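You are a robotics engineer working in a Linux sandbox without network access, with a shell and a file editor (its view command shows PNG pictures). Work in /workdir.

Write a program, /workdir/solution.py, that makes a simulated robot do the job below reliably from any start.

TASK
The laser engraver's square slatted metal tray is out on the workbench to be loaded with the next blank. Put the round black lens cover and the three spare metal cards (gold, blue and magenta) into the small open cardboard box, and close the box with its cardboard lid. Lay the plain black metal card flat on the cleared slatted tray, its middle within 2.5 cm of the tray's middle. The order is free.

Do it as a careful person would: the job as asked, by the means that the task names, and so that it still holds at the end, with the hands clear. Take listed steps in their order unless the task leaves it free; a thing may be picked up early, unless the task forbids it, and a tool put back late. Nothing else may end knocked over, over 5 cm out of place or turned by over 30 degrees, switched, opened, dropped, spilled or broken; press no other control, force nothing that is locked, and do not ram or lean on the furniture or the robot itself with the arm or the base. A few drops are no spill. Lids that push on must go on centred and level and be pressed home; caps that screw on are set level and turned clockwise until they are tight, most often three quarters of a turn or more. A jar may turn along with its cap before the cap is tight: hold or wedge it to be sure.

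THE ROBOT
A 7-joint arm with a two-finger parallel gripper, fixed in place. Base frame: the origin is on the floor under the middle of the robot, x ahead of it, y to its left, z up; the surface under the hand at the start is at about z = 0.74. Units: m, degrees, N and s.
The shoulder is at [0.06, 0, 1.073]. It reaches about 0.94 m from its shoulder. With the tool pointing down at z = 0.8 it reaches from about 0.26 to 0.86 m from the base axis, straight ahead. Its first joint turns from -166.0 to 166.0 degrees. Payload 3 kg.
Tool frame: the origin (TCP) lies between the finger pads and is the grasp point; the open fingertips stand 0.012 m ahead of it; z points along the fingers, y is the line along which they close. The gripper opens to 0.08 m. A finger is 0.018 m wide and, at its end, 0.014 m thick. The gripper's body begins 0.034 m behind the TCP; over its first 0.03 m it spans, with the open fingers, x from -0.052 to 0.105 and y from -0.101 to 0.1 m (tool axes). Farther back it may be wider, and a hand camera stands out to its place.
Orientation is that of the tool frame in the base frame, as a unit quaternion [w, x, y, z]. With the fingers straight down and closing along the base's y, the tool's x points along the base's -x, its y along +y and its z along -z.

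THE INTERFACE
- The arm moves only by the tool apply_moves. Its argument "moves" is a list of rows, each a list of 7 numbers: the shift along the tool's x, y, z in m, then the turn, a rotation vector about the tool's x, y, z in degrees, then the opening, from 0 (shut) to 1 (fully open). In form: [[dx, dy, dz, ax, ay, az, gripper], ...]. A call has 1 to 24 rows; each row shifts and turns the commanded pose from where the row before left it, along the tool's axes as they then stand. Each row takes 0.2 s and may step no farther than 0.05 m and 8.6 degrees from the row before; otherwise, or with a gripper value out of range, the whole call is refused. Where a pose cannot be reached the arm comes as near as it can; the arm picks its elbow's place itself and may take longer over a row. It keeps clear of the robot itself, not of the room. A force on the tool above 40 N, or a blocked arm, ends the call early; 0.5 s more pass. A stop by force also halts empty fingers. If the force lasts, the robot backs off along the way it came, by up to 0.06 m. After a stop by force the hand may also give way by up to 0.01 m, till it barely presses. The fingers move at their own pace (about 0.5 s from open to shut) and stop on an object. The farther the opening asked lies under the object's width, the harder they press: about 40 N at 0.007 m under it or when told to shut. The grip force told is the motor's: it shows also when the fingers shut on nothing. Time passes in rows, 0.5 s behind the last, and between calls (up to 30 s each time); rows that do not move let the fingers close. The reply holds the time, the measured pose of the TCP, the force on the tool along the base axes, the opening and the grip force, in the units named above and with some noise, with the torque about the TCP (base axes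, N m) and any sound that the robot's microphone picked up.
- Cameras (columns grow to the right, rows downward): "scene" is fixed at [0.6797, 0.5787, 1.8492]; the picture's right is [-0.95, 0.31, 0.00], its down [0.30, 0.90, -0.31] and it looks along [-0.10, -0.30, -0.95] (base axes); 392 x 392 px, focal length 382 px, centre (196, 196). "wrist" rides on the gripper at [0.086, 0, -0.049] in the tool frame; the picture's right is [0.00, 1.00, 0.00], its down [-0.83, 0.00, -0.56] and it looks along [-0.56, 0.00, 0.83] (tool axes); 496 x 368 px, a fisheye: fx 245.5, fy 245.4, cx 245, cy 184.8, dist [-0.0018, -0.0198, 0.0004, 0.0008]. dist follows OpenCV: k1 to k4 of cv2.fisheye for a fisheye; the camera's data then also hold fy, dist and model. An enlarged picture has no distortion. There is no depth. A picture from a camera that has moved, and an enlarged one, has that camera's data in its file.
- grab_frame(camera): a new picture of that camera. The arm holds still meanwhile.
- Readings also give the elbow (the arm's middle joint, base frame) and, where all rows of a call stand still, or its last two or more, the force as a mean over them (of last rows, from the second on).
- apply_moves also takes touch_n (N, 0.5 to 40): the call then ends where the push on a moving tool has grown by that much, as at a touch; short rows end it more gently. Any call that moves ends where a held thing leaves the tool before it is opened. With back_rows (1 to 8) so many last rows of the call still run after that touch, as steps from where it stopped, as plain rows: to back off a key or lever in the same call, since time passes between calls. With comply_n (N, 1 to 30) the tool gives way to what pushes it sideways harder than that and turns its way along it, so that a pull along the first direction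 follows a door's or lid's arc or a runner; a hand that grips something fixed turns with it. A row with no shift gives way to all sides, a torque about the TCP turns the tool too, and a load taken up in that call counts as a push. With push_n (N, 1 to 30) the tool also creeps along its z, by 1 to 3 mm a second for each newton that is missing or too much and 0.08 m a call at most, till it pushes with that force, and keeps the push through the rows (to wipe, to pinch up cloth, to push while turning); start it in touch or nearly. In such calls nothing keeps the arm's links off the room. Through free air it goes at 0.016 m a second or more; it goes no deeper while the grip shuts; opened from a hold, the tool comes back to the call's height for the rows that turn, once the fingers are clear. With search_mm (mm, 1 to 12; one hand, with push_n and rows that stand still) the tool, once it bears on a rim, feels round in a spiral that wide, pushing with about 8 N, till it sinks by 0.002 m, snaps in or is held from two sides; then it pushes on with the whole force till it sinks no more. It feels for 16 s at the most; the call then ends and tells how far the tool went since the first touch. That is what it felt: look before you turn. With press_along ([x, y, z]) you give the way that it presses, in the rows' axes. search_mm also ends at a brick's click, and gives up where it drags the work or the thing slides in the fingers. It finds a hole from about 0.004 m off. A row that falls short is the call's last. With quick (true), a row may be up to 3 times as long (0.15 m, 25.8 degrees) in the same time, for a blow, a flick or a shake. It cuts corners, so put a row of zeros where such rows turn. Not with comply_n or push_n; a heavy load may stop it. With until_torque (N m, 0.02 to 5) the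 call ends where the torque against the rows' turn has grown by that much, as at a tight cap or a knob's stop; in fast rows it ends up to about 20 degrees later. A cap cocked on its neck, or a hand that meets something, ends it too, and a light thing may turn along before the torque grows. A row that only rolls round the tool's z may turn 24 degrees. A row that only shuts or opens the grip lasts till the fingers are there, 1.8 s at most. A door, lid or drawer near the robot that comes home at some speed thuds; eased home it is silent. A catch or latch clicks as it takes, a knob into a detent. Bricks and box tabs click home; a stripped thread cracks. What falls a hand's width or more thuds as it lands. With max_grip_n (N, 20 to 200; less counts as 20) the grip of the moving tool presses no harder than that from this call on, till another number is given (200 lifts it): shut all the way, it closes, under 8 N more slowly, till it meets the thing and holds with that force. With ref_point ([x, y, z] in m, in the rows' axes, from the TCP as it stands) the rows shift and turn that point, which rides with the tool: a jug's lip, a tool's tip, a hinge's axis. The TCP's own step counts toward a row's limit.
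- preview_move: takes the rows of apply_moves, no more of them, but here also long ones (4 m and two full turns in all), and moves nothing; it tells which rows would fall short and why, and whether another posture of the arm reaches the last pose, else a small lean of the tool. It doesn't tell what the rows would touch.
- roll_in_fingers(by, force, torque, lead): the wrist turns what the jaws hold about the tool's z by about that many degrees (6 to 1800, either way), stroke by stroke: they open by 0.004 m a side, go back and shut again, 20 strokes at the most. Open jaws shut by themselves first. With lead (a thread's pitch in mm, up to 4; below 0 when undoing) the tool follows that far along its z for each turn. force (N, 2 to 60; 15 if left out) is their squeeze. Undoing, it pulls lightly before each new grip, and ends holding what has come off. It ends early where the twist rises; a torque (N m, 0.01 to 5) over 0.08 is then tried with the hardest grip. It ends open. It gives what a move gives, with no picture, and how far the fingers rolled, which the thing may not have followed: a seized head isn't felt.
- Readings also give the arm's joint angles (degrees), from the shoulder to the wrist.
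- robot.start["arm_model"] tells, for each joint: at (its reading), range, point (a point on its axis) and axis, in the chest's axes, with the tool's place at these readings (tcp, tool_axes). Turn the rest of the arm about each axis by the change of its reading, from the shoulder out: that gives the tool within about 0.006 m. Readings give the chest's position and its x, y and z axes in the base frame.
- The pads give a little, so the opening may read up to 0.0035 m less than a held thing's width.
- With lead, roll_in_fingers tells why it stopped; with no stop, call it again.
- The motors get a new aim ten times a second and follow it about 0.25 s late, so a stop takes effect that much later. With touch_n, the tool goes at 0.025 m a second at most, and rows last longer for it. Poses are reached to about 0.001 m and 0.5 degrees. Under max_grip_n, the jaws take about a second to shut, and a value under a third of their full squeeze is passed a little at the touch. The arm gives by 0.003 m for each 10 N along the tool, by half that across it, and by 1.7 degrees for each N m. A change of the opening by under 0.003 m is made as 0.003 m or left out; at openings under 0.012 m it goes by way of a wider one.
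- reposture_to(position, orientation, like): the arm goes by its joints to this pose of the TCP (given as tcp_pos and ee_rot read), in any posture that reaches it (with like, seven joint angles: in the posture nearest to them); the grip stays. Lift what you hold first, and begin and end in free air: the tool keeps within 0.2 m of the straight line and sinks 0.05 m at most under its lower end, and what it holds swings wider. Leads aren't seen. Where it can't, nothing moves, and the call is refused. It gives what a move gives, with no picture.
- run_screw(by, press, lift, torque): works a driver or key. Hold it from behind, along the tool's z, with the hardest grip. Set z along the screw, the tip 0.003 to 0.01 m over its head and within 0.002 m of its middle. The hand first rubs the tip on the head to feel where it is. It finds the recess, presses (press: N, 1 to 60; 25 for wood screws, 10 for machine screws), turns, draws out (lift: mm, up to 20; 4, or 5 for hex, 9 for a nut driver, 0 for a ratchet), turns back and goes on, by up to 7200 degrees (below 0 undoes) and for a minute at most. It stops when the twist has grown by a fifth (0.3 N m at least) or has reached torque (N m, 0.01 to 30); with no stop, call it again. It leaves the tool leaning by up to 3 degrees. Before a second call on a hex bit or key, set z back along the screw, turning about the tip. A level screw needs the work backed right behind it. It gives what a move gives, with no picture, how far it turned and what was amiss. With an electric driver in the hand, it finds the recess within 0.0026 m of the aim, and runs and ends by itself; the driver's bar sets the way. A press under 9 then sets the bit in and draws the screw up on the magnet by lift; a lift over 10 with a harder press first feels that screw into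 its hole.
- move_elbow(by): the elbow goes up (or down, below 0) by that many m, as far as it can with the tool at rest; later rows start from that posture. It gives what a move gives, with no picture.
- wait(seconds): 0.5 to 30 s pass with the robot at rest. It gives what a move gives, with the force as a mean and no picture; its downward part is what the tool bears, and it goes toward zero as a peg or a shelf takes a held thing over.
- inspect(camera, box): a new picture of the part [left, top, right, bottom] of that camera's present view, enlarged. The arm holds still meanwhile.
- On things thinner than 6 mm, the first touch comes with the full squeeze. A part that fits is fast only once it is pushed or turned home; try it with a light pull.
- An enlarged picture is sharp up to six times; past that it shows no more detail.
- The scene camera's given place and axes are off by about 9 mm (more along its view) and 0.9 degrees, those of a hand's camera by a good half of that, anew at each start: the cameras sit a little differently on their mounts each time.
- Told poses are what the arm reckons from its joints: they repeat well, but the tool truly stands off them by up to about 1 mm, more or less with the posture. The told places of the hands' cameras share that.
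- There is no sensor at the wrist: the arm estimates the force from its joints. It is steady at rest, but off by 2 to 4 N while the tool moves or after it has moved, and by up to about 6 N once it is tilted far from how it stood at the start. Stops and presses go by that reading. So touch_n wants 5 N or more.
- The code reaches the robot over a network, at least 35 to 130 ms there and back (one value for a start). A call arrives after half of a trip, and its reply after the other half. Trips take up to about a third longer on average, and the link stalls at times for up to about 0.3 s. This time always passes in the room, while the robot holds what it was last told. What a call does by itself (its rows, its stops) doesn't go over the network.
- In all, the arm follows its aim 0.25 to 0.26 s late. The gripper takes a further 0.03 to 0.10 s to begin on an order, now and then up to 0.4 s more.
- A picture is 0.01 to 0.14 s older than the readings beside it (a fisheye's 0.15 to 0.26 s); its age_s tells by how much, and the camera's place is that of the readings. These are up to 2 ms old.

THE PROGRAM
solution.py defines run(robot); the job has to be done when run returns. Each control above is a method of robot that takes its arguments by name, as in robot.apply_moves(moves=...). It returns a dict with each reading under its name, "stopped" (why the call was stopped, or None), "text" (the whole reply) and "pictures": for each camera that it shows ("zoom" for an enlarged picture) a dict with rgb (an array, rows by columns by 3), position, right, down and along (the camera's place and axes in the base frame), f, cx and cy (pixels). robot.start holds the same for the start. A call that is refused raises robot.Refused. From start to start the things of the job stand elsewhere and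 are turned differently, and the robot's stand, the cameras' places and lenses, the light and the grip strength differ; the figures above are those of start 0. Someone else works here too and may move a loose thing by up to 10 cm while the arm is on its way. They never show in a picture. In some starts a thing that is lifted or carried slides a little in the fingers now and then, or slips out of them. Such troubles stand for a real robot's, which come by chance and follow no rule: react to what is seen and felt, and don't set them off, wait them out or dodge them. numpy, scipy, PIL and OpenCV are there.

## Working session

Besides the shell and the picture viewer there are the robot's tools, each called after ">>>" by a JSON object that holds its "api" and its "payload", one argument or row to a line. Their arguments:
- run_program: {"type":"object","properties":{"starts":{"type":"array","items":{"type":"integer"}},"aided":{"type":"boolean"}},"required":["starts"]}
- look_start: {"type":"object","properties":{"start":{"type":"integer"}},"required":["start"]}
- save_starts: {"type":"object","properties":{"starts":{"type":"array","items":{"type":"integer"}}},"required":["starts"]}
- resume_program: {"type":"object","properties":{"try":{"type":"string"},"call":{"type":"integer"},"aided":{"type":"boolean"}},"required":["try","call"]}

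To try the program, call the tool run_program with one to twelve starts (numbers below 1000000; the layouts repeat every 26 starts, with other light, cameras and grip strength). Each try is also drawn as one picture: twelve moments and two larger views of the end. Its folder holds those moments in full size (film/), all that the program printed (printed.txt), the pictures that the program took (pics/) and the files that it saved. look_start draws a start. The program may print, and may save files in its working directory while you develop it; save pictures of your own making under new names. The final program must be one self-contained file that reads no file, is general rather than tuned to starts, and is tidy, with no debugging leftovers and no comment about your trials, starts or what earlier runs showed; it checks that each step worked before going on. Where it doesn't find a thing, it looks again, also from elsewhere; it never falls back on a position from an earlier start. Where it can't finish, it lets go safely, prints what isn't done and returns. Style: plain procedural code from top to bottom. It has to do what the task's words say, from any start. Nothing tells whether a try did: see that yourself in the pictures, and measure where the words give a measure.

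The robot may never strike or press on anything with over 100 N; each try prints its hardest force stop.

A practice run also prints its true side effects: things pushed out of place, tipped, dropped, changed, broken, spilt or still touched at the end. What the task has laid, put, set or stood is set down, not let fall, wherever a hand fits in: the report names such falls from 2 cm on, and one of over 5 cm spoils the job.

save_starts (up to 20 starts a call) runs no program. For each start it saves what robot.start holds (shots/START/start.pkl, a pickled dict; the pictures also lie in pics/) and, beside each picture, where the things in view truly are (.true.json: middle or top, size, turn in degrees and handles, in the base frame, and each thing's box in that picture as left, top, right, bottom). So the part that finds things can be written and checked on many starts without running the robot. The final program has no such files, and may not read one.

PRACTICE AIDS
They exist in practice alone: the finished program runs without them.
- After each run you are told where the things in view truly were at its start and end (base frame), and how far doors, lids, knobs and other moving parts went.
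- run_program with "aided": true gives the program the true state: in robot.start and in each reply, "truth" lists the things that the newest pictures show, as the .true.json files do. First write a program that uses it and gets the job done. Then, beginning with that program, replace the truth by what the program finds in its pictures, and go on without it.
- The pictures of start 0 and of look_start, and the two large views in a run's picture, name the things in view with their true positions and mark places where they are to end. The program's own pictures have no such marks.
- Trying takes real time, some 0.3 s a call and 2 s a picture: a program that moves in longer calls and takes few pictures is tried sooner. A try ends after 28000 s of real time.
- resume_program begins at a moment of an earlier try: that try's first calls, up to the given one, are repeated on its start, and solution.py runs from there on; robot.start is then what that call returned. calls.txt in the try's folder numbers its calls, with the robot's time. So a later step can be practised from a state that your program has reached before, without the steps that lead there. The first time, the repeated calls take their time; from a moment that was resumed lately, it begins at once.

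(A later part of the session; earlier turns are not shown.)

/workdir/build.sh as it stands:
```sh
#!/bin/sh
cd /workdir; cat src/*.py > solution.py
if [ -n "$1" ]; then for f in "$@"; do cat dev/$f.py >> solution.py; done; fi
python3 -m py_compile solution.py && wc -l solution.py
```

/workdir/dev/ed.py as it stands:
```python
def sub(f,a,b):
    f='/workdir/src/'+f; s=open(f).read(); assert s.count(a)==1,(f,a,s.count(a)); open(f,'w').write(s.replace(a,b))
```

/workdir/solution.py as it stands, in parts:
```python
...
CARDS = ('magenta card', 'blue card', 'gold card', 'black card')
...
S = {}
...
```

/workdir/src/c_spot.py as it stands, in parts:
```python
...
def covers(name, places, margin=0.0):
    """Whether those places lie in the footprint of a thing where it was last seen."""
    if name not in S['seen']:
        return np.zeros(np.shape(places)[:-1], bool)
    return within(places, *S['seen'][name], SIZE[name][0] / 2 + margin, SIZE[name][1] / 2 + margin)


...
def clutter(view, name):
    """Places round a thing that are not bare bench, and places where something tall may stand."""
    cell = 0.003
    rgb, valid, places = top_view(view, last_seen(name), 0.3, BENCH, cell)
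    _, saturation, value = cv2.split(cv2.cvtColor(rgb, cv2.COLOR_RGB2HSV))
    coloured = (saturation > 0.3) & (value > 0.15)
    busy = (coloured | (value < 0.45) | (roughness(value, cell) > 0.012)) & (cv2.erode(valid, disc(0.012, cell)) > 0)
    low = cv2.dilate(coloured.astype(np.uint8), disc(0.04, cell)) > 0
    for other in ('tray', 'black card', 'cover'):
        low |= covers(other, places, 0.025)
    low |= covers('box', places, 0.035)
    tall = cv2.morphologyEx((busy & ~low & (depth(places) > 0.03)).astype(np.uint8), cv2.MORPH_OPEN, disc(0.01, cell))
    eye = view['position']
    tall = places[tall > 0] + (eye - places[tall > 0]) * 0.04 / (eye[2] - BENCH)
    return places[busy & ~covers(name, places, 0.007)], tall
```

View /tmp/a.png

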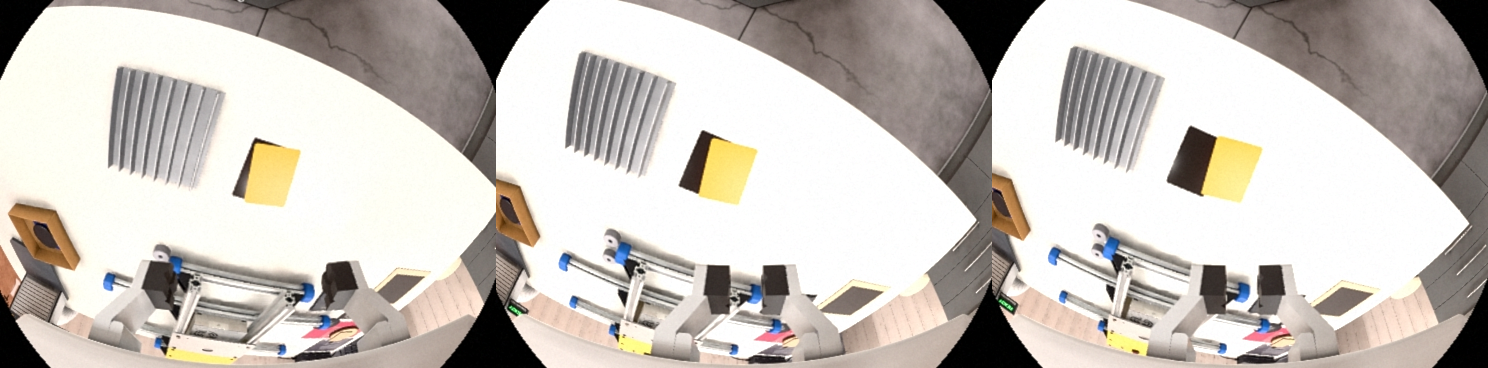

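```bash
cd /workdir && python3 - <<'E'
import sys; sys.path.insert(0,'dev')
from ed import sub
sub('c_spot.py','''    return places[busy & ~covers(name, places, 0.007)], tall
''','''    busy &= ~covers(name, places, 0.007)
    for other in set(CARDS) - {name} - S['stowed']:
        busy |= covers(other, places, -0.012)       # it may lie hidden under the thing
    return places[busy], tall
''')
E
./build.sh && awk 'length>120' solution.py | wc -l && sed -n '/^def pick/,/^def carry(/p' solution.py | head -32 && cp solution.py /tmp/solution_055.py && rm -rf /tmp/src_055 && cp -r src /tmp/src_055 && cat dev/t32.py | head -30
```

```text
1194 solution.py
0
def pick(name):
    """Take a card or the cover by its edges. Gives where its middle is from the TCP, along the hand's yaw."""
    failures = slides = 0
    for _ in range(10):
        before = last_seen(name)
        if name == 'cover' and 'tray' in S['seen']:
            confirm('tray', last_seen('tray'))
        place, yaw, view = find(name)
        floor = floor_under(name, place)
        if distance(place, before) > 0.015:
            failures = 0
        other = support(name, place, yaw)
        if other and slides < 4 and (floor == BENCH or failures > 1):
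            if slide_off(name, other, view, (40, -40, 20, -20, 60, -60, 0) + (90, -90) * (failures > 1)):
                failures, slides = 0, slides + 1
                continue
        slide, point, grasp_yaw = plan_grasp(name, place, yaw, view, must_slide=failures == 3)
        if slide.any() and (slides < 4 or radius(point) > REACH):
            within_reach = place - heading(bearing(place)) * np.clip(radius(place) - 0.8, 0, 0.018)
            drag(within_reach, floor + SIZE[name][2], slide, bearing(place))
            S['seen'][name] = place + slide, yaw
            failures, slides = 0, slides + 1
            continue
        width = SIZE[name][1]
        travel(point - slide + UP * (floor + 0.065), pointing_down(grasp_yaw, 1), width + 0.012)
        if feel_down(floor - 0.004) < floor + 0.005:
            touched = S['aim'][0]
            if name in CARDS:
                move(width=width + np.array([0.0085, 0.005, 0.0005]), rest=1)
                move(S['aim'][0] - UP * 0.002)
                move(width=width - SQUEEZE, rest=3)
            else:
import sys,collections,multiprocessing as mp
sys.path.insert(0,'dev')
from data import *
import data
SRC=sys.argv[2] if len(sys.argv)>2 else None
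def getlib():
    if not SRC: return lib()
    G={}; exec(compile(open(SRC).read(),'sol','exec'),G); G['S'].update(mount=np.zeros(6),seen={}); return G
G=getlib(); S=G['S']; h=G['heading']
TH={s:things(s) for s in range(26)}
def corners(p,y,half): return np.array([p+half*(a*h(y)+b*h(y+90)) for a in(-1,1) for b in(-1,1)])
def overlap(p,y,hp,q,z,hq):
    A,B=corners(p,y,hp),corners(q,z,hq); return min(min((A@n).max()-(B@n).min(),(B@n).max()-(A@n).min()) for n in (h(y),h(y+90),h(z),h(z+90)))
def case(arg):
    s,k=arg; rng=np.random.default_rng(s*1000+k); T,ta=TH[s]; tray=T['cover'][0]
    S['edge']=(ta,tray@h(ta)-.13); side=tray@h(ta+90)-.513; S['wrist room']=.265
    mode=['plain','lid','lid','box'][k%4]
    for _ in range(1000):
        lid,ly=T['lid']; box,by=T['box']
        d=h(rng.uniform(0,360))*rng.uniform(.03,.1)
        if mode=='lid': lid=lid+d; ly+=rng.uniform(-15,15)
        if mode=='box': box=box+d; by+=rng.uniform(-15,15)
        if mode=='plain': break
        C=np.vstack([corners(lid,ly,.0715),corners(box,by,.0675)])
        if G['depth'](C).min()>0 and (C@h(ta+90)).min()>side and overlap(lid,ly,.0715,box,by,.0675)<-.005 and overlap(lid,ly,.0715,tray,ta,.063)<-.005: break
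    by=G['nearest'](by,G['bearing'](box),90)
    if G['radius'](box)>.805:
        box=box-h(by)*(G['radius'](box)-.795+rng.normal(0,.002))/np.cos(np.radians(by-G['bearing'](box)))
        for _ in range(200):
            if overlap(lid,ly,.0715,box,by,.0675)<0: break
```

>>> {"api": "run_program", "payload": {
  "starts": [2052,2053,2054,2057,2061,2063,2066,2070,2071,2074,2075,2077]
}}

```text
start 2052: the program ran to its end; ended at 357 s after 239 calls; force stops 1, the hardest at 40 N; side effects: none; picture: runs/055_start2052/film.png
truly, at the start (base frame, m): black lens cover middle [0.339, 0.552, 0.759], turned -45.0 degrees; small mailing box middle [0.624, 0.533, 0.757], turned 33.0 degrees; metal card middle [0.113, 0.865, 0.74], turned -107.0 degrees; metal card middle [0.457, 0.395, 0.74], turned -179.0 degrees; metal card middle [0.502, 0.318, 0.74], turned -45.0 degrees; mailing box lid middle [0.675, 0.275, 0.748], turned -77.0 degrees; metal card middle [0.258, 0.641, 0.74], turned -45.0 degrees; slatted laser bed top [0.339, 0.552, 0.755], turned -44.0 degrees; slatted aluminium tray middle [0.339, 0.552, 0.747], turned -45.0 degrees
truly, at the end (base frame, m): small mailing box middle [0.629, 0.53, 0.757], turned 33.0 degrees; mailing box lid middle [0.63, 0.53, 0.771], turned -57.0 degrees; metal card middle [0.338, 0.546, 0.755], turned -46.0 degrees; slatted laser bed top [0.339, 0.552, 0.755], turned -44.0 degrees; slatted aluminium tray middle [0.339, 0.552, 0.747], turned -45.0 degrees
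truly, parts that move: amber laser shield slides from 0 (shut) to 165 (open) mm: 165 at the start, 165 to 165 on the way, 165 at the end; laser stop button slides from 0 (shut) to 5 (open) mm: 0 at the start, 0 to 0 on the way, 0 at the end
Done.

start 2053: the program ran to its end; ended at 450 s after 291 calls; force stops 0; side effects: metal card was let fall 2 cm into its place; metal card was let fall 2 cm into its place; picture: runs/055_start2053/film.png
truly, at the start (base frame, m): black lens cover middle [0.339, 0.552, 0.759], turned -45.0 degrees; small mailing box middle [0.639, 0.525, 0.757], turned 133.0 degrees; metal card middle [0.329, 0.728, 0.74], turned 174.0 degrees; metal card middle [0.419, 0.361, 0.74], turned -52.0 degrees; metal card middle [0.467, 0.446, 0.74], turned -149.0 degrees; mailing box lid middle [0.624, 0.211, 0.748], turned 124.0 degrees; metal card middle [0.168, 0.587, 0.74], turned -45.0 degrees; slatted laser bed top [0.339, 0.552, 0.755], turned -44.0 degrees
truly, at the end (base frame, m): small mailing box middle [0.645, 0.525, 0.757], turned 132.0 degrees; mailing box lid middle [0.645, 0.526, 0.771], turned 133.0 degrees; metal card middle [0.335, 0.55, 0.755], turned -46.0 degrees; slatted laser bed top [0.338, 0.552, 0.755], turned -44.0 degrees; slatted aluminium tray middle [0.338, 0.552, 0.747], turned -45.0 degrees
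truly, parts that move: amber laser shield slides from 0 (shut) to 165 (open) mm: 165 at the start, 165 to 165 on the way, 165 at the end; laser stop button slides from 0 (shut) to 5 (open) mm: 0 at the start, 0 to 0 on the way, 0 at the end
Trying again: the arm stopped in row 5: the held thing left the tool; the commanded pose is now the measured one
Trying again: the arm stopped in row 5: the held thing left the tool; the commanded pose is now the measured one
Trying again: the arm stopped in row 9: the held thing left the tool; the commanded pose is now the measured one
Trying again: the lid has tipped in the fingers
Done.

start 2054: the program ran to its end; ended at 427 s after 292 calls; force stops 0; side effects: none; picture: runs/055_start2054/film.png
truly, at the start (base frame, m): black lens cover middle [0.53, 0.25, 0.759], turned -90.0 degrees; small mailing box middle [0.808, 0.074, 0.757], turned -166.0 degrees; metal card middle [0.452, 0.706, 0.74], turned 173.0 degrees; metal card middle [0.569, 0.099, 0.74], turned -66.0 degrees; metal card middle [0.447, -0.142, 0.74], turned 75.0 degrees; mailing box lid middle [0.596, -0.115, 0.748], turned -64.0 degrees; metal card middle [0.565, 0.522, 0.74], turned -90.0 degrees; slatted laser bed top [0.53, 0.25, 0.755], turned -89.0 degrees; slatted aluminium tray middle [0.53, 0.25, 0.747], turned -90.0 degrees; grey spacer middle [0.738, 0.283, 0.748], turned -90.0 degrees; amber laser shield middle [0.972, -0.075, 1.06], slid to 0.165 (shut 0.0, open 0.165)
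truly, at the end (base frame, m): small mailing box middle [0.811, 0.069, 0.757], turned -166.0 degrees; mailing box lid middle [0.812, 0.069, 0.771], turned -76.0 degrees; metal card middle [0.526, 0.248, 0.755], turned -92.0 degrees; slatted laser bed top [0.53, 0.25, 0.755], turned -89.0 degrees; slatted aluminium tray middle [0.53, 0.25, 0.747], turned -90.0 degrees; grey spacer middle [0.738, 0.283, 0.748], turned -90.0 degrees
truly, parts that move: amber laser shield slides from 0 (shut) to 165 (open) mm: 165 at the start, 165 to 165 on the way, 165 at the end; laser stop button slides from 0 (shut) to 5 (open) mm: 0 at the start, 0 to 0 on the way, 0 at the end
Trying again: the arm stopped in row 9: the held thing left the tool; the commanded pose is now the measured one
Trying again: the arm stopped in row 4: the held thing left the tool; the commanded pose is now the measured one
Trying again: the arm stopped in row 5: the held thing left the tool; the commanded pose is now the measured one
Done.

start 2057: the program ran to its end; ended at 438 s after 276 calls; force stops 0; side effects: none; picture: runs/055_start2057/film.png
truly, at the start (base frame, m): black lens cover middle [0.375, 0.516, 0.759], turned -45.0 degrees; small mailing box middle [0.631, 0.504, 0.757], turned -22.0 degrees; metal card middle [0.015, 0.841, 0.74], turned -65.0 degrees; metal card middle [0.563, 0.272, 0.74], turned -35.0 degrees; metal card middle [0.649, 0.217, 0.74], turned -117.0 degrees; mailing box lid middle [0.764, 0.302, 0.748], turned -45.0 degrees; metal card middle [0.218, 0.75, 0.74], turned -45.0 degrees; slatted laser bed top [0.375, 0.516, 0.755], turned -44.0 degrees; slatted aluminium tray middle [0.375, 0.516, 0.747], turned -45.0 degrees
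truly, at the end (base frame, m): small mailing box middle [0.636, 0.508, 0.757], turned -22.0 degrees; mailing box lid middle [0.637, 0.508, 0.771], turned -22.0 degrees; metal card middle [0.37, 0.516, 0.755], turned -46.0 degrees; slatted laser bed top [0.375, 0.516, 0.755], turned -44.0 degrees; slatted aluminium tray middle [0.375, 0.516, 0.747], turned -45.0 degrees
truly, parts that move: amber laser shield slides from 0 (shut) to 165 (open) mm: 165 at the start, 165 to 165 on the way, 165 at the end; laser stop button slides from 0 (shut) to 5 (open) mm: 0 at the start, 0 to 0 on the way, 0 at the end
Trying again: the lid has slid in the fingers
Done.

start 2061: the program ran to its end; ended at 391 s after 259 calls; force stops 0; side effects: none; picture: runs/055_start2061/film.png
truly, at the start (base frame, m): black lens cover middle [0.587, -0.304, 0.759], turned -135.0 degrees; small mailing box middle [0.576, -0.579, 0.757], turned -67.0 degrees; metal card middle [0.929, -0.017, 0.74], turned 112.0 degrees; metal card middle [0.426, -0.412, 0.74], turned -167.0 degrees; metal card middle [0.252, -0.614, 0.74], turned 170.0 degrees; mailing box lid middle [0.385, -0.704, 0.748], turned -113.0 degrees; metal card middle [0.807, -0.19, 0.74], turned -135.0 degrees; slatted laser bed top [0.587, -0.304, 0.755], turned -134.0 degrees
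truly, at the end (base frame, m): small mailing box middle [0.574, -0.576, 0.757], turned -67.0 degrees; mailing box lid middle [0.574, -0.576, 0.771], turned -67.0 degrees; metal card middle [0.585, -0.301, 0.755], turned -136.0 degrees; slatted laser bed top [0.588, -0.303, 0.755], turned -134.0 degrees; slatted aluminium tray middle [0.588, -0.303, 0.747], turned -135.0 degrees
truly, parts that move: amber laser shield slides from 0 (shut) to 165 (open) mm: 165 at the start, 165 to 165 on the way, 165 at the end; laser stop button slides from 0 (shut) to 5 (open) mm: 0 at the start, 0 to 0 on the way, 0 at the end
Done.

start 2063: the program ran to its end; ended at 465 s after 302 calls; force stops 2, the hardest at 40 N; side effects: none; picture: runs/055_start2063/film.png
truly, at the start (base frame, m): black lens cover middle [0.339, 0.34, 0.759], turned -45.0 degrees; small mailing box middle [0.701, 0.38, 0.757], turned -30.0 degrees; metal card middle [0.085, 0.571, 0.74], turned -5.0 degrees; metal card middle [0.495, 0.214, 0.74], turned 155.0 degrees; metal card middle [0.462, 0.096, 0.74], turned -153.0 degrees; mailing box lid middle [0.668, 0.046, 0.748], turned -111.0 degrees; metal card middle [0.256, 0.447, 0.74], turned -45.0 degrees; slatted laser bed top [0.339, 0.34, 0.755], turned -44.0 degrees
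truly, at the end (base frame, m): small mailing box middle [0.698, 0.387, 0.757], turned -30.0 degrees; mailing box lid middle [0.697, 0.388, 0.771], turned -120.0 degrees; metal card middle [0.334, 0.339, 0.755], turned -44.0 degrees; slatted laser bed top [0.339, 0.34, 0.755], turned -44.0 degrees; slatted aluminium tray middle [0.339, 0.34, 0.747], turned -45.0 degrees; grey spacer middle [0.462, 0.51, 0.748], turned -45.0 degrees; grey spacer middle [0.504, 0.552, 0.748], turned -45.0 degrees
truly, parts that move: amber laser shield slides from 0 (shut) to 165 (open) mm: 165 at the start, 165 to 165 on the way, 165 at the end; laser stop button slides from 0 (shut) to 5 (open) mm: 0 at the start, 0 to 0 on the way, 0 at the end
Trying again: the arm stopped in row 3: the held thing left the tool; the commanded pose is now the measured one
Trying again: the arm stopped in row 3: the held thing left the tool; the commanded pose is now the measured one
Trying again: the arm stopped in row 9: the held thing left the tool; the commanded pose is now the measured one
Trying again: the arm stopped in row 13: the held thing left the tool; the commanded pose is now the measured one
Done.

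start 2066: the program ran to its end; ended at 379 s after 250 calls; force stops 0; side effects: none; picture: runs/055_start2066/film.png
truly, at the start (base frame, m): black lens cover middle [0.63, 0.15, 0.759], turned -90.0 degrees; small mailing box middle [0.866, -0.083, 0.757], turned 83.0 degrees; metal card middle [0.552, 0.633, 0.74], turned 119.0 degrees; metal card middle [0.708, 0.029, 0.74], turned 122.0 degrees; metal card middle [0.59, -0.266, 0.74], turned -73.0 degrees; mailing box lid middle [0.633, -0.123, 0.748], turned 89.0 degrees; metal card middle [0.676, 0.349, 0.74], turned -90.0 degrees; slatted laser bed top [0.63, 0.15, 0.755], turned -89.0 degrees
truly, at the end (base frame, m): small mailing box middle [0.853, -0.088, 0.757], turned 83.0 degrees; mailing box lid middle [0.853, -0.088, 0.771], turned 83.0 degrees; metal card middle [0.625, 0.143, 0.755], turned -90.0 degrees; slatted laser bed top [0.63, 0.15, 0.755], turned -89.0 degrees; slatted aluminium tray middle [0.63, 0.15, 0.747], turned -90.0 degrees
truly, parts that move: amber laser shield slides from 0 (shut) to 165 (open) mm: 165 at the start, 165 to 165 on the way, 165 at the end; laser stop button slides from 0 (shut) to 5 (open) mm: 0 at the start, 0 to 0 on the way, 0 at the end
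Done.

start 2070: the program ran to its end; ended at 446 s after 305 calls; force stops 0; side effects: none; picture: runs/055_start2070/film.png
truly, at the start (base frame, m): black lens cover middle [0.375, 0.587, 0.759], turned -45.0 degrees; small mailing box middle [0.679, 0.58, 0.757], turned -68.0 degrees; metal card middle [0.132, 0.706, 0.74], turned 25.0 degrees; metal card middle [0.475, 0.385, 0.74], turned 121.0 degrees; metal card middle [0.569, 0.334, 0.74], turned -40.0 degrees; mailing box lid middle [0.742, 0.389, 0.748], turned -45.0 degrees; metal card middle [0.295, 0.829, 0.74], turned -45.0 degrees; slatted laser bed top [0.375, 0.587, 0.755], turned -44.0 degrees; slatted aluminium tray middle [0.375, 0.587, 0.747], turned -45.0 degrees
truly, at the end (base frame, m): small mailing box middle [0.674, 0.581, 0.757], turned -68.0 degrees; mailing box lid middle [0.674, 0.582, 0.771], turned 22.0 degrees; metal card middle [0.373, 0.585, 0.755], turned -46.0 degrees; slatted laser bed top [0.375, 0.587, 0.755], turned -44.0 degrees; slatted aluminium tray middle [0.375, 0.587, 0.747], turned -45.0 degrees
truly, parts that move: amber laser shield slides from 0 (shut) to 165 (open) mm: 165 at the start, 165 to 165 on the way, 165 at the end; laser stop button slides from 0 (shut) to 5 (open) mm: 0 at the start, 0 to 0 on the way, 0 at the end
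Done.

start 2071: the program ran to its end; ended at 395 s after 268 calls; force stops 0; side effects: none; picture: runs/055_start2071/film.png
truly, at the start (base frame, m): black lens cover middle [0.41, 0.552, 0.759], turned -45.0 degrees; small mailing box middle [0.803, 0.389, 0.757], turned 39.0 degrees; metal card middle [0.063, 0.776, 0.74], turned 123.0 degrees; metal card middle [0.465, 0.451, 0.74], turned -35.0 degrees; metal card middle [0.6, 0.323, 0.74], turned 108.0 degrees; mailing box lid middle [0.679, 0.203, 0.748], turned 139.0 degrees; metal card middle [0.33, 0.629, 0.74], turned -45.0 degrees; slatted laser bed top [0.41, 0.552, 0.755], turned -44.0 degrees; slatted aluminium tray middle [0.41, 0.552, 0.747], turned -45.0 degrees
truly, at the end (base frame, m): small mailing box middle [0.806, 0.384, 0.757], turned 38.0 degrees; mailing box lid middle [0.807, 0.385, 0.771], turned 128.0 degrees; metal card middle [0.41, 0.545, 0.755], turned -46.0 degrees; slatted laser bed top [0.41, 0.552, 0.755], turned -44.0 degrees; slatted aluminium tray middle [0.41, 0.552, 0.747], turned -45.0 degrees
truly, parts that move: amber laser shield slides from 0 (shut) to 165 (open) mm: 165 at the start, 165 to 165 on the way, 165 at the end
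Done.

start 2074: the program ran to its end; ended at 506 s after 336 calls; force stops 0; side effects: none; picture: runs/055_start2074/film.png
truly, at the start (base frame, m): black lens cover middle [0.304, 0.587, 0.759], turned -45.0 degrees; small mailing box middle [0.664, 0.555, 0.757], turned -140.0 degrees; metal card middle [0.238, 0.702, 0.74], turned 70.0 degrees; metal card middle [0.424, 0.423, 0.74], turned -141.0 degrees; metal card middle [0.467, 0.354, 0.74], turned -45.0 degrees; mailing box lid middle [0.612, 0.341, 0.748], turned -40.0 degrees; metal card middle [0.306, 0.76, 0.74], turned -45.0 degrees; slatted laser bed top [0.304, 0.587, 0.755], turned -44.0 degrees; slatted aluminium tray middle [0.304, 0.587, 0.747], turned -45.0 degrees
truly, at the end (base frame, m): small mailing box middle [0.649, 0.535, 0.757], turned -140.0 degrees; mailing box lid middle [0.649, 0.536, 0.771], turned -50.0 degrees; metal card middle [0.303, 0.585, 0.755], turned -46.0 degrees; slatted laser bed top [0.304, 0.588, 0.755], turned -44.0 degrees; slatted aluminium tray middle [0.304, 0.588, 0.747], turned -45.0 degrees
truly, parts that move: amber laser shield slides from 0 (shut) to 165 (open) mm: 165 at the start, 165 to 165 on the way, 165 at the end; laser stop button slides from 0 (shut) to 5 (open) mm: 0 at the start, 0 to 0 on the way, 0 at the end
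Trying again: the arm stopped in row 12: the held thing left the tool; the commanded pose is now the measured one
Trying again: the arm stopped in row 6: the held thing left the tool; the commanded pose is now the measured one
Done.

start 2075: the program ran to its end; ended at 425 s after 276 calls; force stops 1, the hardest at 40 N; side effects: none; picture: runs/055_start2075/film.png
truly, at the start (base frame, m): black lens cover middle [0.339, 0.339, 0.759], turned -45.0 degrees; small mailing box middle [0.646, 0.346, 0.757], turned 157.0 degrees; metal card middle [0.152, 0.716, 0.74], turned 169.0 degrees; metal card middle [0.439, 0.192, 0.74], turned -16.0 degrees; metal card middle [0.502, 0.106, 0.74], turned -45.0 degrees; mailing box lid middle [0.629, 0.055, 0.748], turned -163.0 degrees; metal card middle [0.157, 0.382, 0.74], turned -45.0 degrees; slatted laser bed top [0.339, 0.339, 0.755], turned -44.0 degrees; slatted aluminium tray middle [0.339, 0.339, 0.747], turned -45.0 degrees
truly, at the end (base frame, m): small mailing box middle [0.644, 0.352, 0.757], turned 157.0 degrees; mailing box lid middle [0.645, 0.352, 0.771], turned 157.0 degrees; metal card middle [0.334, 0.341, 0.755], turned -44.0 degrees; slatted laser bed top [0.34, 0.339, 0.755], turned -44.0 degrees; slatted aluminium tray middle [0.34, 0.339, 0.747], turned -45.0 degrees; grey spacer middle [0.462, 0.51, 0.748], turned -45.0 degrees; grey spacer middle [0.504, 0.552, 0.748], turned -45.0 degrees
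truly, parts that move: amber laser shield slides from 0 (shut) to 165 (open) mm: 165 at the start, 165 to 165 on the way, 165 at the end; laser stop button slides from 0 (shut) to 5 (open) mm: 0 at the start, 0 to 0 on the way, 0 at the end
Trying again: the arm stopped in row 4: the held thing left the tool; the commanded pose is now the measured one
Trying again: the arm stopped in row 4: the held thing left the tool; the commanded pose is now the measured one
Done.

start 2077: the program ran to its end; ended at 352 s after 233 calls; force stops 0; side effects: none; picture: runs/055_start2077/film.png
truly, at the start (base frame, m): black lens cover middle [0.375, 0.516, 0.759], turned -45.0 degrees; small mailing box middle [0.653, 0.512, 0.757], turned 119.0 degrees; metal card middle [0.074, 0.742, 0.74], turned -67.0 degrees; metal card middle [0.591, 0.236, 0.74], turned 47.0 degrees; metal card middle [0.512, 0.315, 0.74], turned -60.0 degrees; mailing box lid middle [0.701, 0.297, 0.748], turned 42.0 degrees; metal card middle [0.297, 0.635, 0.74], turned -45.0 degrees; slatted laser bed top [0.375, 0.516, 0.755], turned -44.0 degrees; slatted aluminium tray middle [0.375, 0.516, 0.747], turned -45.0 degrees; grey spacer middle [0.498, 0.687, 0.748], turned -45.0 degrees; grey spacer middle [0.539, 0.728, 0.748], turned -45.0 degrees
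truly, at the end (base frame, m): small mailing box middle [0.661, 0.511, 0.757], turned 119.0 degrees; mailing box lid middle [0.661, 0.511, 0.771], turned 29.0 degrees; metal card middle [0.371, 0.513, 0.755], turned -44.0 degrees; slatted laser bed top [0.375, 0.516, 0.755], turned -44.0 degrees; slatted aluminium tray middle [0.375, 0.516, 0.747], turned -45.0 degrees
truly, parts that move: amber laser shield slides from 0 (shut) to 165 (open) mm: 165 at the start, 165 to 165 on the way, 165 at the end; laser stop button slides from 0 (shut) to 5 (open) mm: 0 at the start, 0 to 0 on the way, 0 at the end
Done.
```

>>> {"api": "run_program", "payload": {
  "starts": [2055,2056,2058,2059,2060,2062,2064,2065,2067,2068,2069,2072]
}}

```text
start 2055: the program ran to its end; ended at 371 s after 237 calls; force stops 0; side effects: none; picture: runs/056_start2055/film.png
truly, at the start (base frame, m): black lens cover middle [0.375, 0.516, 0.759], turned -45.0 degrees; small mailing box middle [0.608, 0.509, 0.757], turned -45.0 degrees; metal card middle [0.12, 0.627, 0.74], turned 30.0 degrees; metal card middle [0.517, 0.301, 0.74], turned 62.0 degrees; metal card middle [0.672, 0.19, 0.74], turned 33.0 degrees; mailing box lid middle [0.73, 0.357, 0.748], turned -74.0 degrees; metal card middle [0.172, 0.767, 0.74], turned -45.0 degrees; slatted laser bed top [0.375, 0.516, 0.755], turned -44.0 degrees
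truly, at the end (base frame, m): small mailing box middle [0.614, 0.507, 0.757], turned -45.0 degrees; mailing box lid middle [0.613, 0.508, 0.771], turned -45.0 degrees; metal card middle [0.37, 0.514, 0.755], turned -44.0 degrees; slatted laser bed top [0.374, 0.516, 0.755], turned -44.0 degrees; slatted aluminium tray middle [0.374, 0.516, 0.747], turned -45.0 degrees
truly, parts that move: amber laser shield slides from 0 (shut) to 165 (open) mm: 165 at the start, 165 to 165 on the way, 165 at the end; laser power switch turns from -12 (shut) to 12 (open) degrees: 12 at the start, 12 to 12 on the way, 12 at the end; laser stop button slides from 0 (shut) to 5 (open) mm: 0 at the start, 0 to 0 on the way, 0 at the end
Done.

start 2056: the program ran to its end; ended at 396 s after 261 calls; force stops 0; side effects: none; picture: runs/056_start2056/film.png
truly, at the start (base frame, m): black lens cover middle [0.268, 0.552, 0.759], turned -45.0 degrees; small mailing box middle [0.631, 0.52, 0.757], turned 48.0 degrees; metal card middle [0.004, 0.843, 0.74], turned -122.0 degrees; metal card middle [0.311, 0.403, 0.74], turned -127.0 degrees; metal card middle [0.455, 0.369, 0.74], turned -10.0 degrees; mailing box lid middle [0.556, 0.241, 0.748], turned -72.0 degrees; metal card middle [0.303, 0.688, 0.74], turned -45.0 degrees; slatted laser bed top [0.268, 0.552, 0.755], turned -44.0 degrees; slatted aluminium tray middle [0.268, 0.552, 0.747], turned -45.0 degrees
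truly, at the end (base frame, m): small mailing box middle [0.638, 0.518, 0.757], turned 48.0 degrees; mailing box lid middle [0.639, 0.518, 0.771], turned -42.0 degrees; metal card middle [0.265, 0.548, 0.755], turned -43.0 degrees; slatted laser bed top [0.268, 0.552, 0.755], turned -44.0 degrees; slatted aluminium tray middle [0.268, 0.552, 0.747], turned -45.0 degrees
truly, parts that move: amber laser shield slides from 0 (shut) to 165 (open) mm: 165 at the start, 165 to 165 on the way, 165 at the end; laser stop button slides from 0 (shut) to 5 (open) mm: 0 at the start, 0 to 0 on the way, 0 at the end
Trying again: the arm stopped in row 5: the held thing left the tool; the commanded pose is now the measured one
Trying again: the arm stopped in row 5: the held thing left the tool; the commanded pose is now the measured one
Trying again: the arm stopped in row 6: the held thing left the tool; the commanded pose is now the measured one
Done.

start 2058: the program ran to its end; ended at 365 s after 246 calls; force stops 0; side effects: none; picture: runs/056_start2058/film.png
truly, at the start (base frame, m): black lens cover middle [0.63, 0.15, 0.759], turned -90.0 degrees; small mailing box middle [0.849, -0.058, 0.757], turned 167.0 degrees; metal card middle [0.74, 0.465, 0.74], turned -167.0 degrees; metal card middle [0.62, 0.033, 0.74], turned -102.0 degrees; metal card middle [0.652, -0.134, 0.74], turned -95.0 degrees; mailing box lid middle [0.71, -0.28, 0.748], turned -33.0 degrees; metal card middle [0.594, 0.369, 0.74], turned -90.0 degrees; slatted laser bed top [0.63, 0.15, 0.755], turned -89.0 degrees
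truly, at the end (base frame, m): small mailing box middle [0.851, -0.062, 0.757], turned 167.0 degrees; mailing box lid middle [0.851, -0.062, 0.771], turned -13.0 degrees; metal card middle [0.627, 0.154, 0.755], turned -90.0 degrees; slatted laser bed top [0.63, 0.15, 0.755], turned -89.0 degrees; slatted aluminium tray middle [0.63, 0.15, 0.747], turned -90.0 degrees
truly, parts that move: amber laser shield slides from 0 (shut) to 165 (open) mm: 165 at the start, 165 to 165 on the way, 165 at the end; laser stop button slides from 0 (shut) to 5 (open) mm: 0 at the start, 0 to 0 on the way, 0 at the end
Done.

start 2059: the program ran to its end; ended at 545 s after 362 calls; force stops 0; side effects: none; picture: runs/056_start2059/film.png
truly, at the start (base frame, m): black lens cover middle [0.63, 0.15, 0.759], turned -90.0 degrees; small mailing box middle [0.809, -0.109, 0.757], turned 137.0 degrees; metal card middle [0.721, 0.557, 0.74], turned 33.0 degrees; metal card middle [0.556, 0.008, 0.74], turned -68.0 degrees; metal card middle [0.602, -0.102, 0.74], turned -163.0 degrees; mailing box lid middle [0.595, -0.242, 0.748], turned -96.0 degrees; metal card middle [0.543, 0.344, 0.74], turned -90.0 degrees; slatted laser bed top [0.63, 0.15, 0.755], turned -89.0 degrees; slatted aluminium tray middle [0.63, 0.15, 0.747], turned -90.0 degrees
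truly, at the end (base frame, m): small mailing box middle [0.81, -0.106, 0.757], turned 137.0 degrees; mailing box lid middle [0.81, -0.105, 0.771], turned -43.0 degrees; metal card middle [0.627, 0.15, 0.755], turned -90.0 degrees; slatted laser bed top [0.63, 0.15, 0.755], turned -89.0 degrees; slatted aluminium tray middle [0.63, 0.15, 0.747], turned -90.0 degrees
truly, parts that move: amber laser shield slides from 0 (shut) to 165 (open) mm: 165 at the start, 165 to 165 on the way, 165 at the end; laser stop button slides from 0 (shut) to 5 (open) mm: 0 at the start, 0 to 0 on the way, 0 at the end
Trying again: the arm stopped in row 5: the held thing left the tool; the commanded pose is now the measured one
Trying again: the arm stopped in row 21: the held thing left the tool; the commanded pose is now the measured one
Trying again: the arm stopped in row 4: the held thing left the tool; the commanded pose is now the measured one
Done.

start 2060: the program ran to its end; ended at 354 s after 229 calls; force stops 1, the hardest at 40 N; side effects: none; picture: runs/056_start2060/film.png
truly, at the start (base frame, m): black lens cover middle [0.304, 0.516, 0.759], turned -45.0 degrees; small mailing box middle [0.643, 0.532, 0.757], turned -59.0 degrees; metal card middle [0.228, 0.621, 0.74], turned -163.0 degrees; metal card middle [0.363, 0.392, 0.74], turned -116.0 degrees; metal card middle [0.511, 0.424, 0.74], turned -119.0 degrees; mailing box lid middle [0.587, 0.255, 0.748], turned 17.0 degrees; metal card middle [0.291, 0.706, 0.74], turned -45.0 degrees; slatted laser bed top [0.304, 0.516, 0.755], turned -44.0 degrees; slatted aluminium tray middle [0.304, 0.516, 0.747], turned -45.0 degrees; grey spacer middle [0.427, 0.687, 0.748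], turned -45.0 degrees; grey spacer middle [0.469, 0.728, 0.748], turned -45.0 degrees
truly, at the end (base frame, m): small mailing box middle [0.649, 0.53, 0.757], turned -60.0 degrees; mailing box lid middle [0.649, 0.53, 0.771], turned 30.0 degrees; metal card middle [0.301, 0.515, 0.755], turned -44.0 degrees; slatted laser bed top [0.303, 0.517, 0.755], turned -44.0 degrees; slatted aluminium tray middle [0.303, 0.517, 0.747], turned -45.0 degrees
truly, parts that move: amber laser shield slides from 0 (shut) to 165 (open) mm: 165 at the start, 165 to 165 on the way, 165 at the end; laser stop button slides from 0 (shut) to 5 (open) mm: 0 at the start, 0 to 0 on the way, 0 at the end
Trying again: the arm stopped in row 9: the held thing left the tool; the commanded pose is now the measured one
Done.

start 2062: the program ran to its end; ended at 358 s after 241 calls; force stops 1, the hardest at 40 N; side effects: none; picture: runs/056_start2062/film.png
truly, at the start (base frame, m): black lens cover middle [0.339, 0.41, 0.759], turned -45.0 degrees; small mailing box middle [0.634, 0.442, 0.757], turned 140.0 degrees; metal card middle [0.082, 0.792, 0.74], turned 62.0 degrees; metal card middle [0.448, 0.274, 0.74], turned 111.0 degrees; metal card middle [0.485, 0.16, 0.74], turned 73.0 degrees; mailing box lid middle [0.652, 0.214, 0.748], turned -146.0 degrees; metal card middle [0.143, 0.701, 0.74], turned -45.0 degrees; slatted laser bed top [0.339, 0.41, 0.755], turned -44.0 degrees; slatted aluminium tray middle [0.339, 0.41, 0.747], turned -45.0 degrees; grey spacer middle [0.462, 0.581, 0.748], turned -45.0 degrees; grey spacer middle [0.504, 0.622, 0.748], turned -45.0 degrees
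truly, at the end (base frame, m): small mailing box middle [0.641, 0.442, 0.757], turned 140.0 degrees; mailing box lid middle [0.642, 0.442, 0.771], turned -130.0 degrees; metal card middle [0.338, 0.402, 0.755], turned -46.0 degrees; slatted laser bed top [0.339, 0.41, 0.755], turned -44.0 degrees; slatted aluminium tray middle [0.339, 0.41, 0.747], turned -45.0 degrees; grey spacer middle [0.462, 0.581, 0.748], turned -45.0 degrees
truly, parts that move: amber laser shield slides from 0 (shut) to 165 (open) mm: 165 at the start, 165 to 165 on the way, 165 at the end; laser power switch turns from -12 (shut) to 12 (open) degrees: 12 at the start, 12 to 12 on the way, 12 at the end; laser stop button slides from 0 (shut) to 5 (open) mm: 0 at the start, 0 to 0 on the way, 0 at the end
Done.

start 2064: the program ran to its end; ended at 387 s after 263 calls; force stops 0; side effects: none; picture: runs/056_start2064/film.png
truly, at the start (base frame, m): black lens cover middle [0.339, 0.481, 0.759], turned -45.0 degrees; small mailing box middle [0.636, 0.469, 0.757], turned 110.0 degrees; metal card middle [0.246, 0.625, 0.74], turned 102.0 degrees; metal card middle [0.53, 0.26, 0.74], turned 105.0 degrees; metal card middle [0.578, 0.141, 0.74], turned 165.0 degrees; mailing box lid middle [0.729, 0.24, 0.748], turned -21.0 degrees; metal card middle [0.0, 0.717, 0.74], turned -45.0 degrees; slatted laser bed top [0.339, 0.481, 0.755], turned -44.0 degrees; slatted aluminium tray middle [0.339, 0.481, 0.747], turned -45.0 degrees
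truly, at the end (base frame, m): small mailing box middle [0.63, 0.476, 0.757], turned 110.0 degrees; mailing box lid middle [0.63, 0.476, 0.771], turned 20.0 degrees; metal card middle [0.335, 0.483, 0.755], turned -44.0 degrees; slatted laser bed top [0.337, 0.484, 0.755], turned -44.0 degrees; slatted aluminium tray middle [0.337, 0.484, 0.747], turned -45.0 degrees
truly, parts that move: amber laser shield slides from 0 (shut) to 165 (open) mm: 165 at the start, 165 to 165 on the way, 165 at the end; laser stop button slides from 0 (shut) to 5 (open) mm: 0 at the start, 0 to 0 on the way, 0 at the end
Trying again: the arm stopped in row 10: the held thing left the tool; the commanded pose is now the measured one
Done.

start 2065: the program ran to its end; ended at 324 s after 213 calls; force stops 0; side effects: none; picture: runs/056_start2065/film.png
truly, at the start (base frame, m): black lens cover middle [0.269, 0.481, 0.759], turned -45.0 degrees; small mailing box middle [0.642, 0.502, 0.757], turned -45.0 degrees; metal card middle [0.076, 0.662, 0.74], turned -119.0 degrees; metal card middle [0.327, 0.334, 0.74], turned -70.0 degrees; metal card middle [0.41, 0.29, 0.74], turned -72.0 degrees; mailing box lid middle [0.584, 0.235, 0.748], turned 45.0 degrees; metal card middle [0.18, 0.719, 0.74], turned -45.0 degrees; slatted laser bed top [0.269, 0.481, 0.755], turned -44.0 degrees
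truly, at the end (base frame, m): small mailing box middle [0.647, 0.501, 0.757], turned -46.0 degrees; mailing box lid middle [0.648, 0.501, 0.771], turned 44.0 degrees; metal card middle [0.266, 0.476, 0.755], turned -46.0 degrees; slatted laser bed top [0.269, 0.481, 0.755], turned -44.0 degrees; slatted aluminium tray middle [0.269, 0.481, 0.747], turned -45.0 degrees; grey spacer middle [0.392, 0.651, 0.748], turned -45.0 degrees
truly, parts that move: amber laser shield slides from 0 (shut) to 165 (open) mm: 165 at the start, 165 to 165 on the way, 165 at the end; laser power switch turns from -12 (shut) to 12 (open) degrees: 12 at the start, 12 to 12 on the way, 12 at the end; laser stop button slides from 0 (shut) to 5 (open) mm: 0 at the start, 0 to 0 on the way, 0 at the end
Done.

start 2067: the program ran to its end; ended at 371 s after 245 calls; force stops 1, the hardest at 40 N; side effects: none; picture: runs/056_start2067/film.png
truly, at the start (base frame, m): black lens cover middle [0.339, 0.552, 0.759], turned -45.0 degrees; small mailing box middle [0.649, 0.525, 0.757], turned 101.0 degrees; metal card middle [0.275, 0.74, 0.74], turned -177.0 degrees; metal card middle [0.401, 0.351, 0.74], turned -123.0 degrees; metal card middle [0.708, 0.349, 0.74], turned -145.0 degrees; mailing box lid middle [0.621, 0.246, 0.748], turned 44.0 degrees; metal card middle [0.193, 0.603, 0.74], turned -45.0 degrees; slatted laser bed top [0.339, 0.552, 0.755], turned -44.0 degrees; slatted aluminium tray middle [0.339, 0.552, 0.747], turned -45.0 degrees
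truly, at the end (base frame, m): small mailing box middle [0.645, 0.527, 0.757], turned 101.0 degrees; mailing box lid middle [0.645, 0.528, 0.771], turned 101.0 degrees; metal card middle [0.335, 0.547, 0.755], turned -46.0 degrees; slatted laser bed top [0.338, 0.553, 0.755], turned -44.0 degrees; slatted aluminium tray middle [0.338, 0.553, 0.747], turned -45.0 degrees
truly, parts that move: amber laser shield slides from 0 (shut) to 165 (open) mm: 165 at the start, 165 to 165 on the way, 165 at the end; laser stop button slides from 0 (shut) to 5 (open) mm: 0 at the start, 0 to 0 on the way, 0 at the end
Done.

start 2068: the program ran to its end; ended at 439 s after 288 calls; force stops 0; side effects: none; picture: runs/056_start2068/film.png
truly, at the start (base frame, m): black lens cover middle [0.339, 0.552, 0.759], turned -45.0 degrees; small mailing box middle [0.63, 0.556, 0.757], turned 24.0 degrees; metal card middle [0.038, 0.851, 0.74], turned 101.0 degrees; metal card middle [0.468, 0.413, 0.74], turned 42.0 degrees; metal card middle [0.54, 0.28, 0.74], turned 121.0 degrees; mailing box lid middle [0.716, 0.279, 0.748], turned -49.0 degrees; metal card middle [0.203, 0.704, 0.74], turned -45.0 degrees; slatted laser bed top [0.339, 0.552, 0.755], turned -44.0 degrees; slatted aluminium tray middle [0.339, 0.552, 0.747], turned -45.0 degrees
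truly, at the end (base frame, m): small mailing box middle [0.625, 0.561, 0.757], turned 24.0 degrees; mailing box lid middle [0.625, 0.562, 0.771], turned -66.0 degrees; metal card middle [0.339, 0.548, 0.755], turned -44.0 degrees; slatted laser bed top [0.341, 0.551, 0.755], turned -44.0 degrees; slatted aluminium tray middle [0.341, 0.551, 0.747], turned -45.0 degrees
truly, parts that move: amber laser shield slides from 0 (shut) to 165 (open) mm: 165 at the start, 165 to 165 on the way, 165 at the end; laser stop button slides from 0 (shut) to 5 (open) mm: 0 at the start, 0 to 0 on the way, 0 at the end
Trying again: the arm stopped in row 3: the held thing left the tool; the commanded pose is now the measured one
Done.

start 2069: the program ran to its end; ended at 589 s after 402 calls; force stops 0; side effects: slat tray was pushed out of place; picture: runs/056_start2069/film.png
truly, at the start (base frame, m): black lens cover middle [0.269, 0.481, 0.759], turned -45.0 degrees; small mailing box middle [0.541, 0.452, 0.757], turned -128.0 degrees; metal card middle [0.118, 0.815, 0.74], turned -95.0 degrees; metal card middle [0.32, 0.308, 0.74], turned -136.0 degrees; metal card middle [0.476, 0.25, 0.74], turned 146.0 degrees; mailing box lid middle [0.661, 0.256, 0.748], turned -62.0 degrees; metal card middle [0.098, 0.525, 0.74], turned -45.0 degrees; slatted laser bed top [0.269, 0.481, 0.755], turned -44.0 degrees; slatted aluminium tray middle [0.269, 0.481, 0.747], turned -45.0 degrees; grey spacer middle [0.391, 0.651, 0.748], turned -45.0 degrees
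truly, at the end (base frame, m): small mailing box middle [0.549, 0.451, 0.757], turned -128.0 degrees; mailing box lid middle [0.549, 0.452, 0.771], turned -38.0 degrees; metal card middle [0.192, 0.505, 0.755], turned -13.0 degrees; slatted laser bed top [0.197, 0.507, 0.755], turned -15.0 degrees; slatted aluminium tray middle [0.197, 0.507, 0.747], turned -16.0 degrees; grey spacer middle [0.391, 0.651, 0.748], turned -45.0 degrees
truly, parts that move: amber laser shield slides from 0 (shut) to 165 (open) mm: 165 at the start, 165 to 165 on the way, 165 at the end; laser stop button slides from 0 (shut) to 5 (open) mm: 0 at the start, 0 to 0 on the way, 0 at the end
Trying again: the arm stopped in row 5: the held thing left the tool; the commanded pose is now the measured one
Trying again: the arm stopped in row 10: the held thing left the tool; the commanded pose is now the measured one
Trying again: the arm stopped in row 3: the held thing left the tool; the commanded pose is now the measured one
Trying again: the gold card has tilted in the fingers
Trying again: the arm stopped in row 11: the held thing left the tool; the commanded pose is now the measured one
Done.

start 2072: the program ran to its end; ended at 379 s after 253 calls; force stops 0; side effects: none; picture: runs/056_start2072/film.png
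truly, at the start (base frame, m): black lens cover middle [0.304, 0.516, 0.759], turned -45.0 degrees; small mailing box middle [0.641, 0.561, 0.757], turned 114.0 degrees; metal card middle [0.234, 0.757, 0.74], turned 19.0 degrees; metal card middle [0.545, 0.407, 0.74], turned -44.0 degrees; metal card middle [0.419, 0.456, 0.74], turned -151.0 degrees; mailing box lid middle [0.67, 0.245, 0.748], turned -128.0 degrees; metal card middle [0.066, 0.654, 0.74], turned -45.0 degrees; slatted laser bed top [0.304, 0.516, 0.755], turned -44.0 degrees; slatted aluminium tray middle [0.304, 0.516, 0.747], turned -45.0 degrees; grey spacer middle [0.427, 0.687, 0.748], turned -45.0 degrees
truly, at the end (base frame, m): small mailing box middle [0.625, 0.557, 0.757], turned 114.0 degrees; mailing box lid middle [0.625, 0.558, 0.771], turned -66.0 degrees; metal card middle [0.302, 0.517, 0.755], turned -46.0 degrees; slatted laser bed top [0.303, 0.517, 0.755], turned -45.0 degrees; slatted aluminium tray middle [0.303, 0.517, 0.747], turned -45.0 degrees
truly, parts that move: amber laser shield slides from 0 (shut) to 165 (open) mm: 165 at the start, 165 to 165 on the way, 165 at the end; laser stop button slides from 0 (shut) to 5 (open) mm: 0 at the start, 0 to 0 on the way, 0 at the end; material dial turns from -50 (shut) to 50 (open) degrees: -50 at the start, -50 to -50 on the way, -50 at the end
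Done.
```

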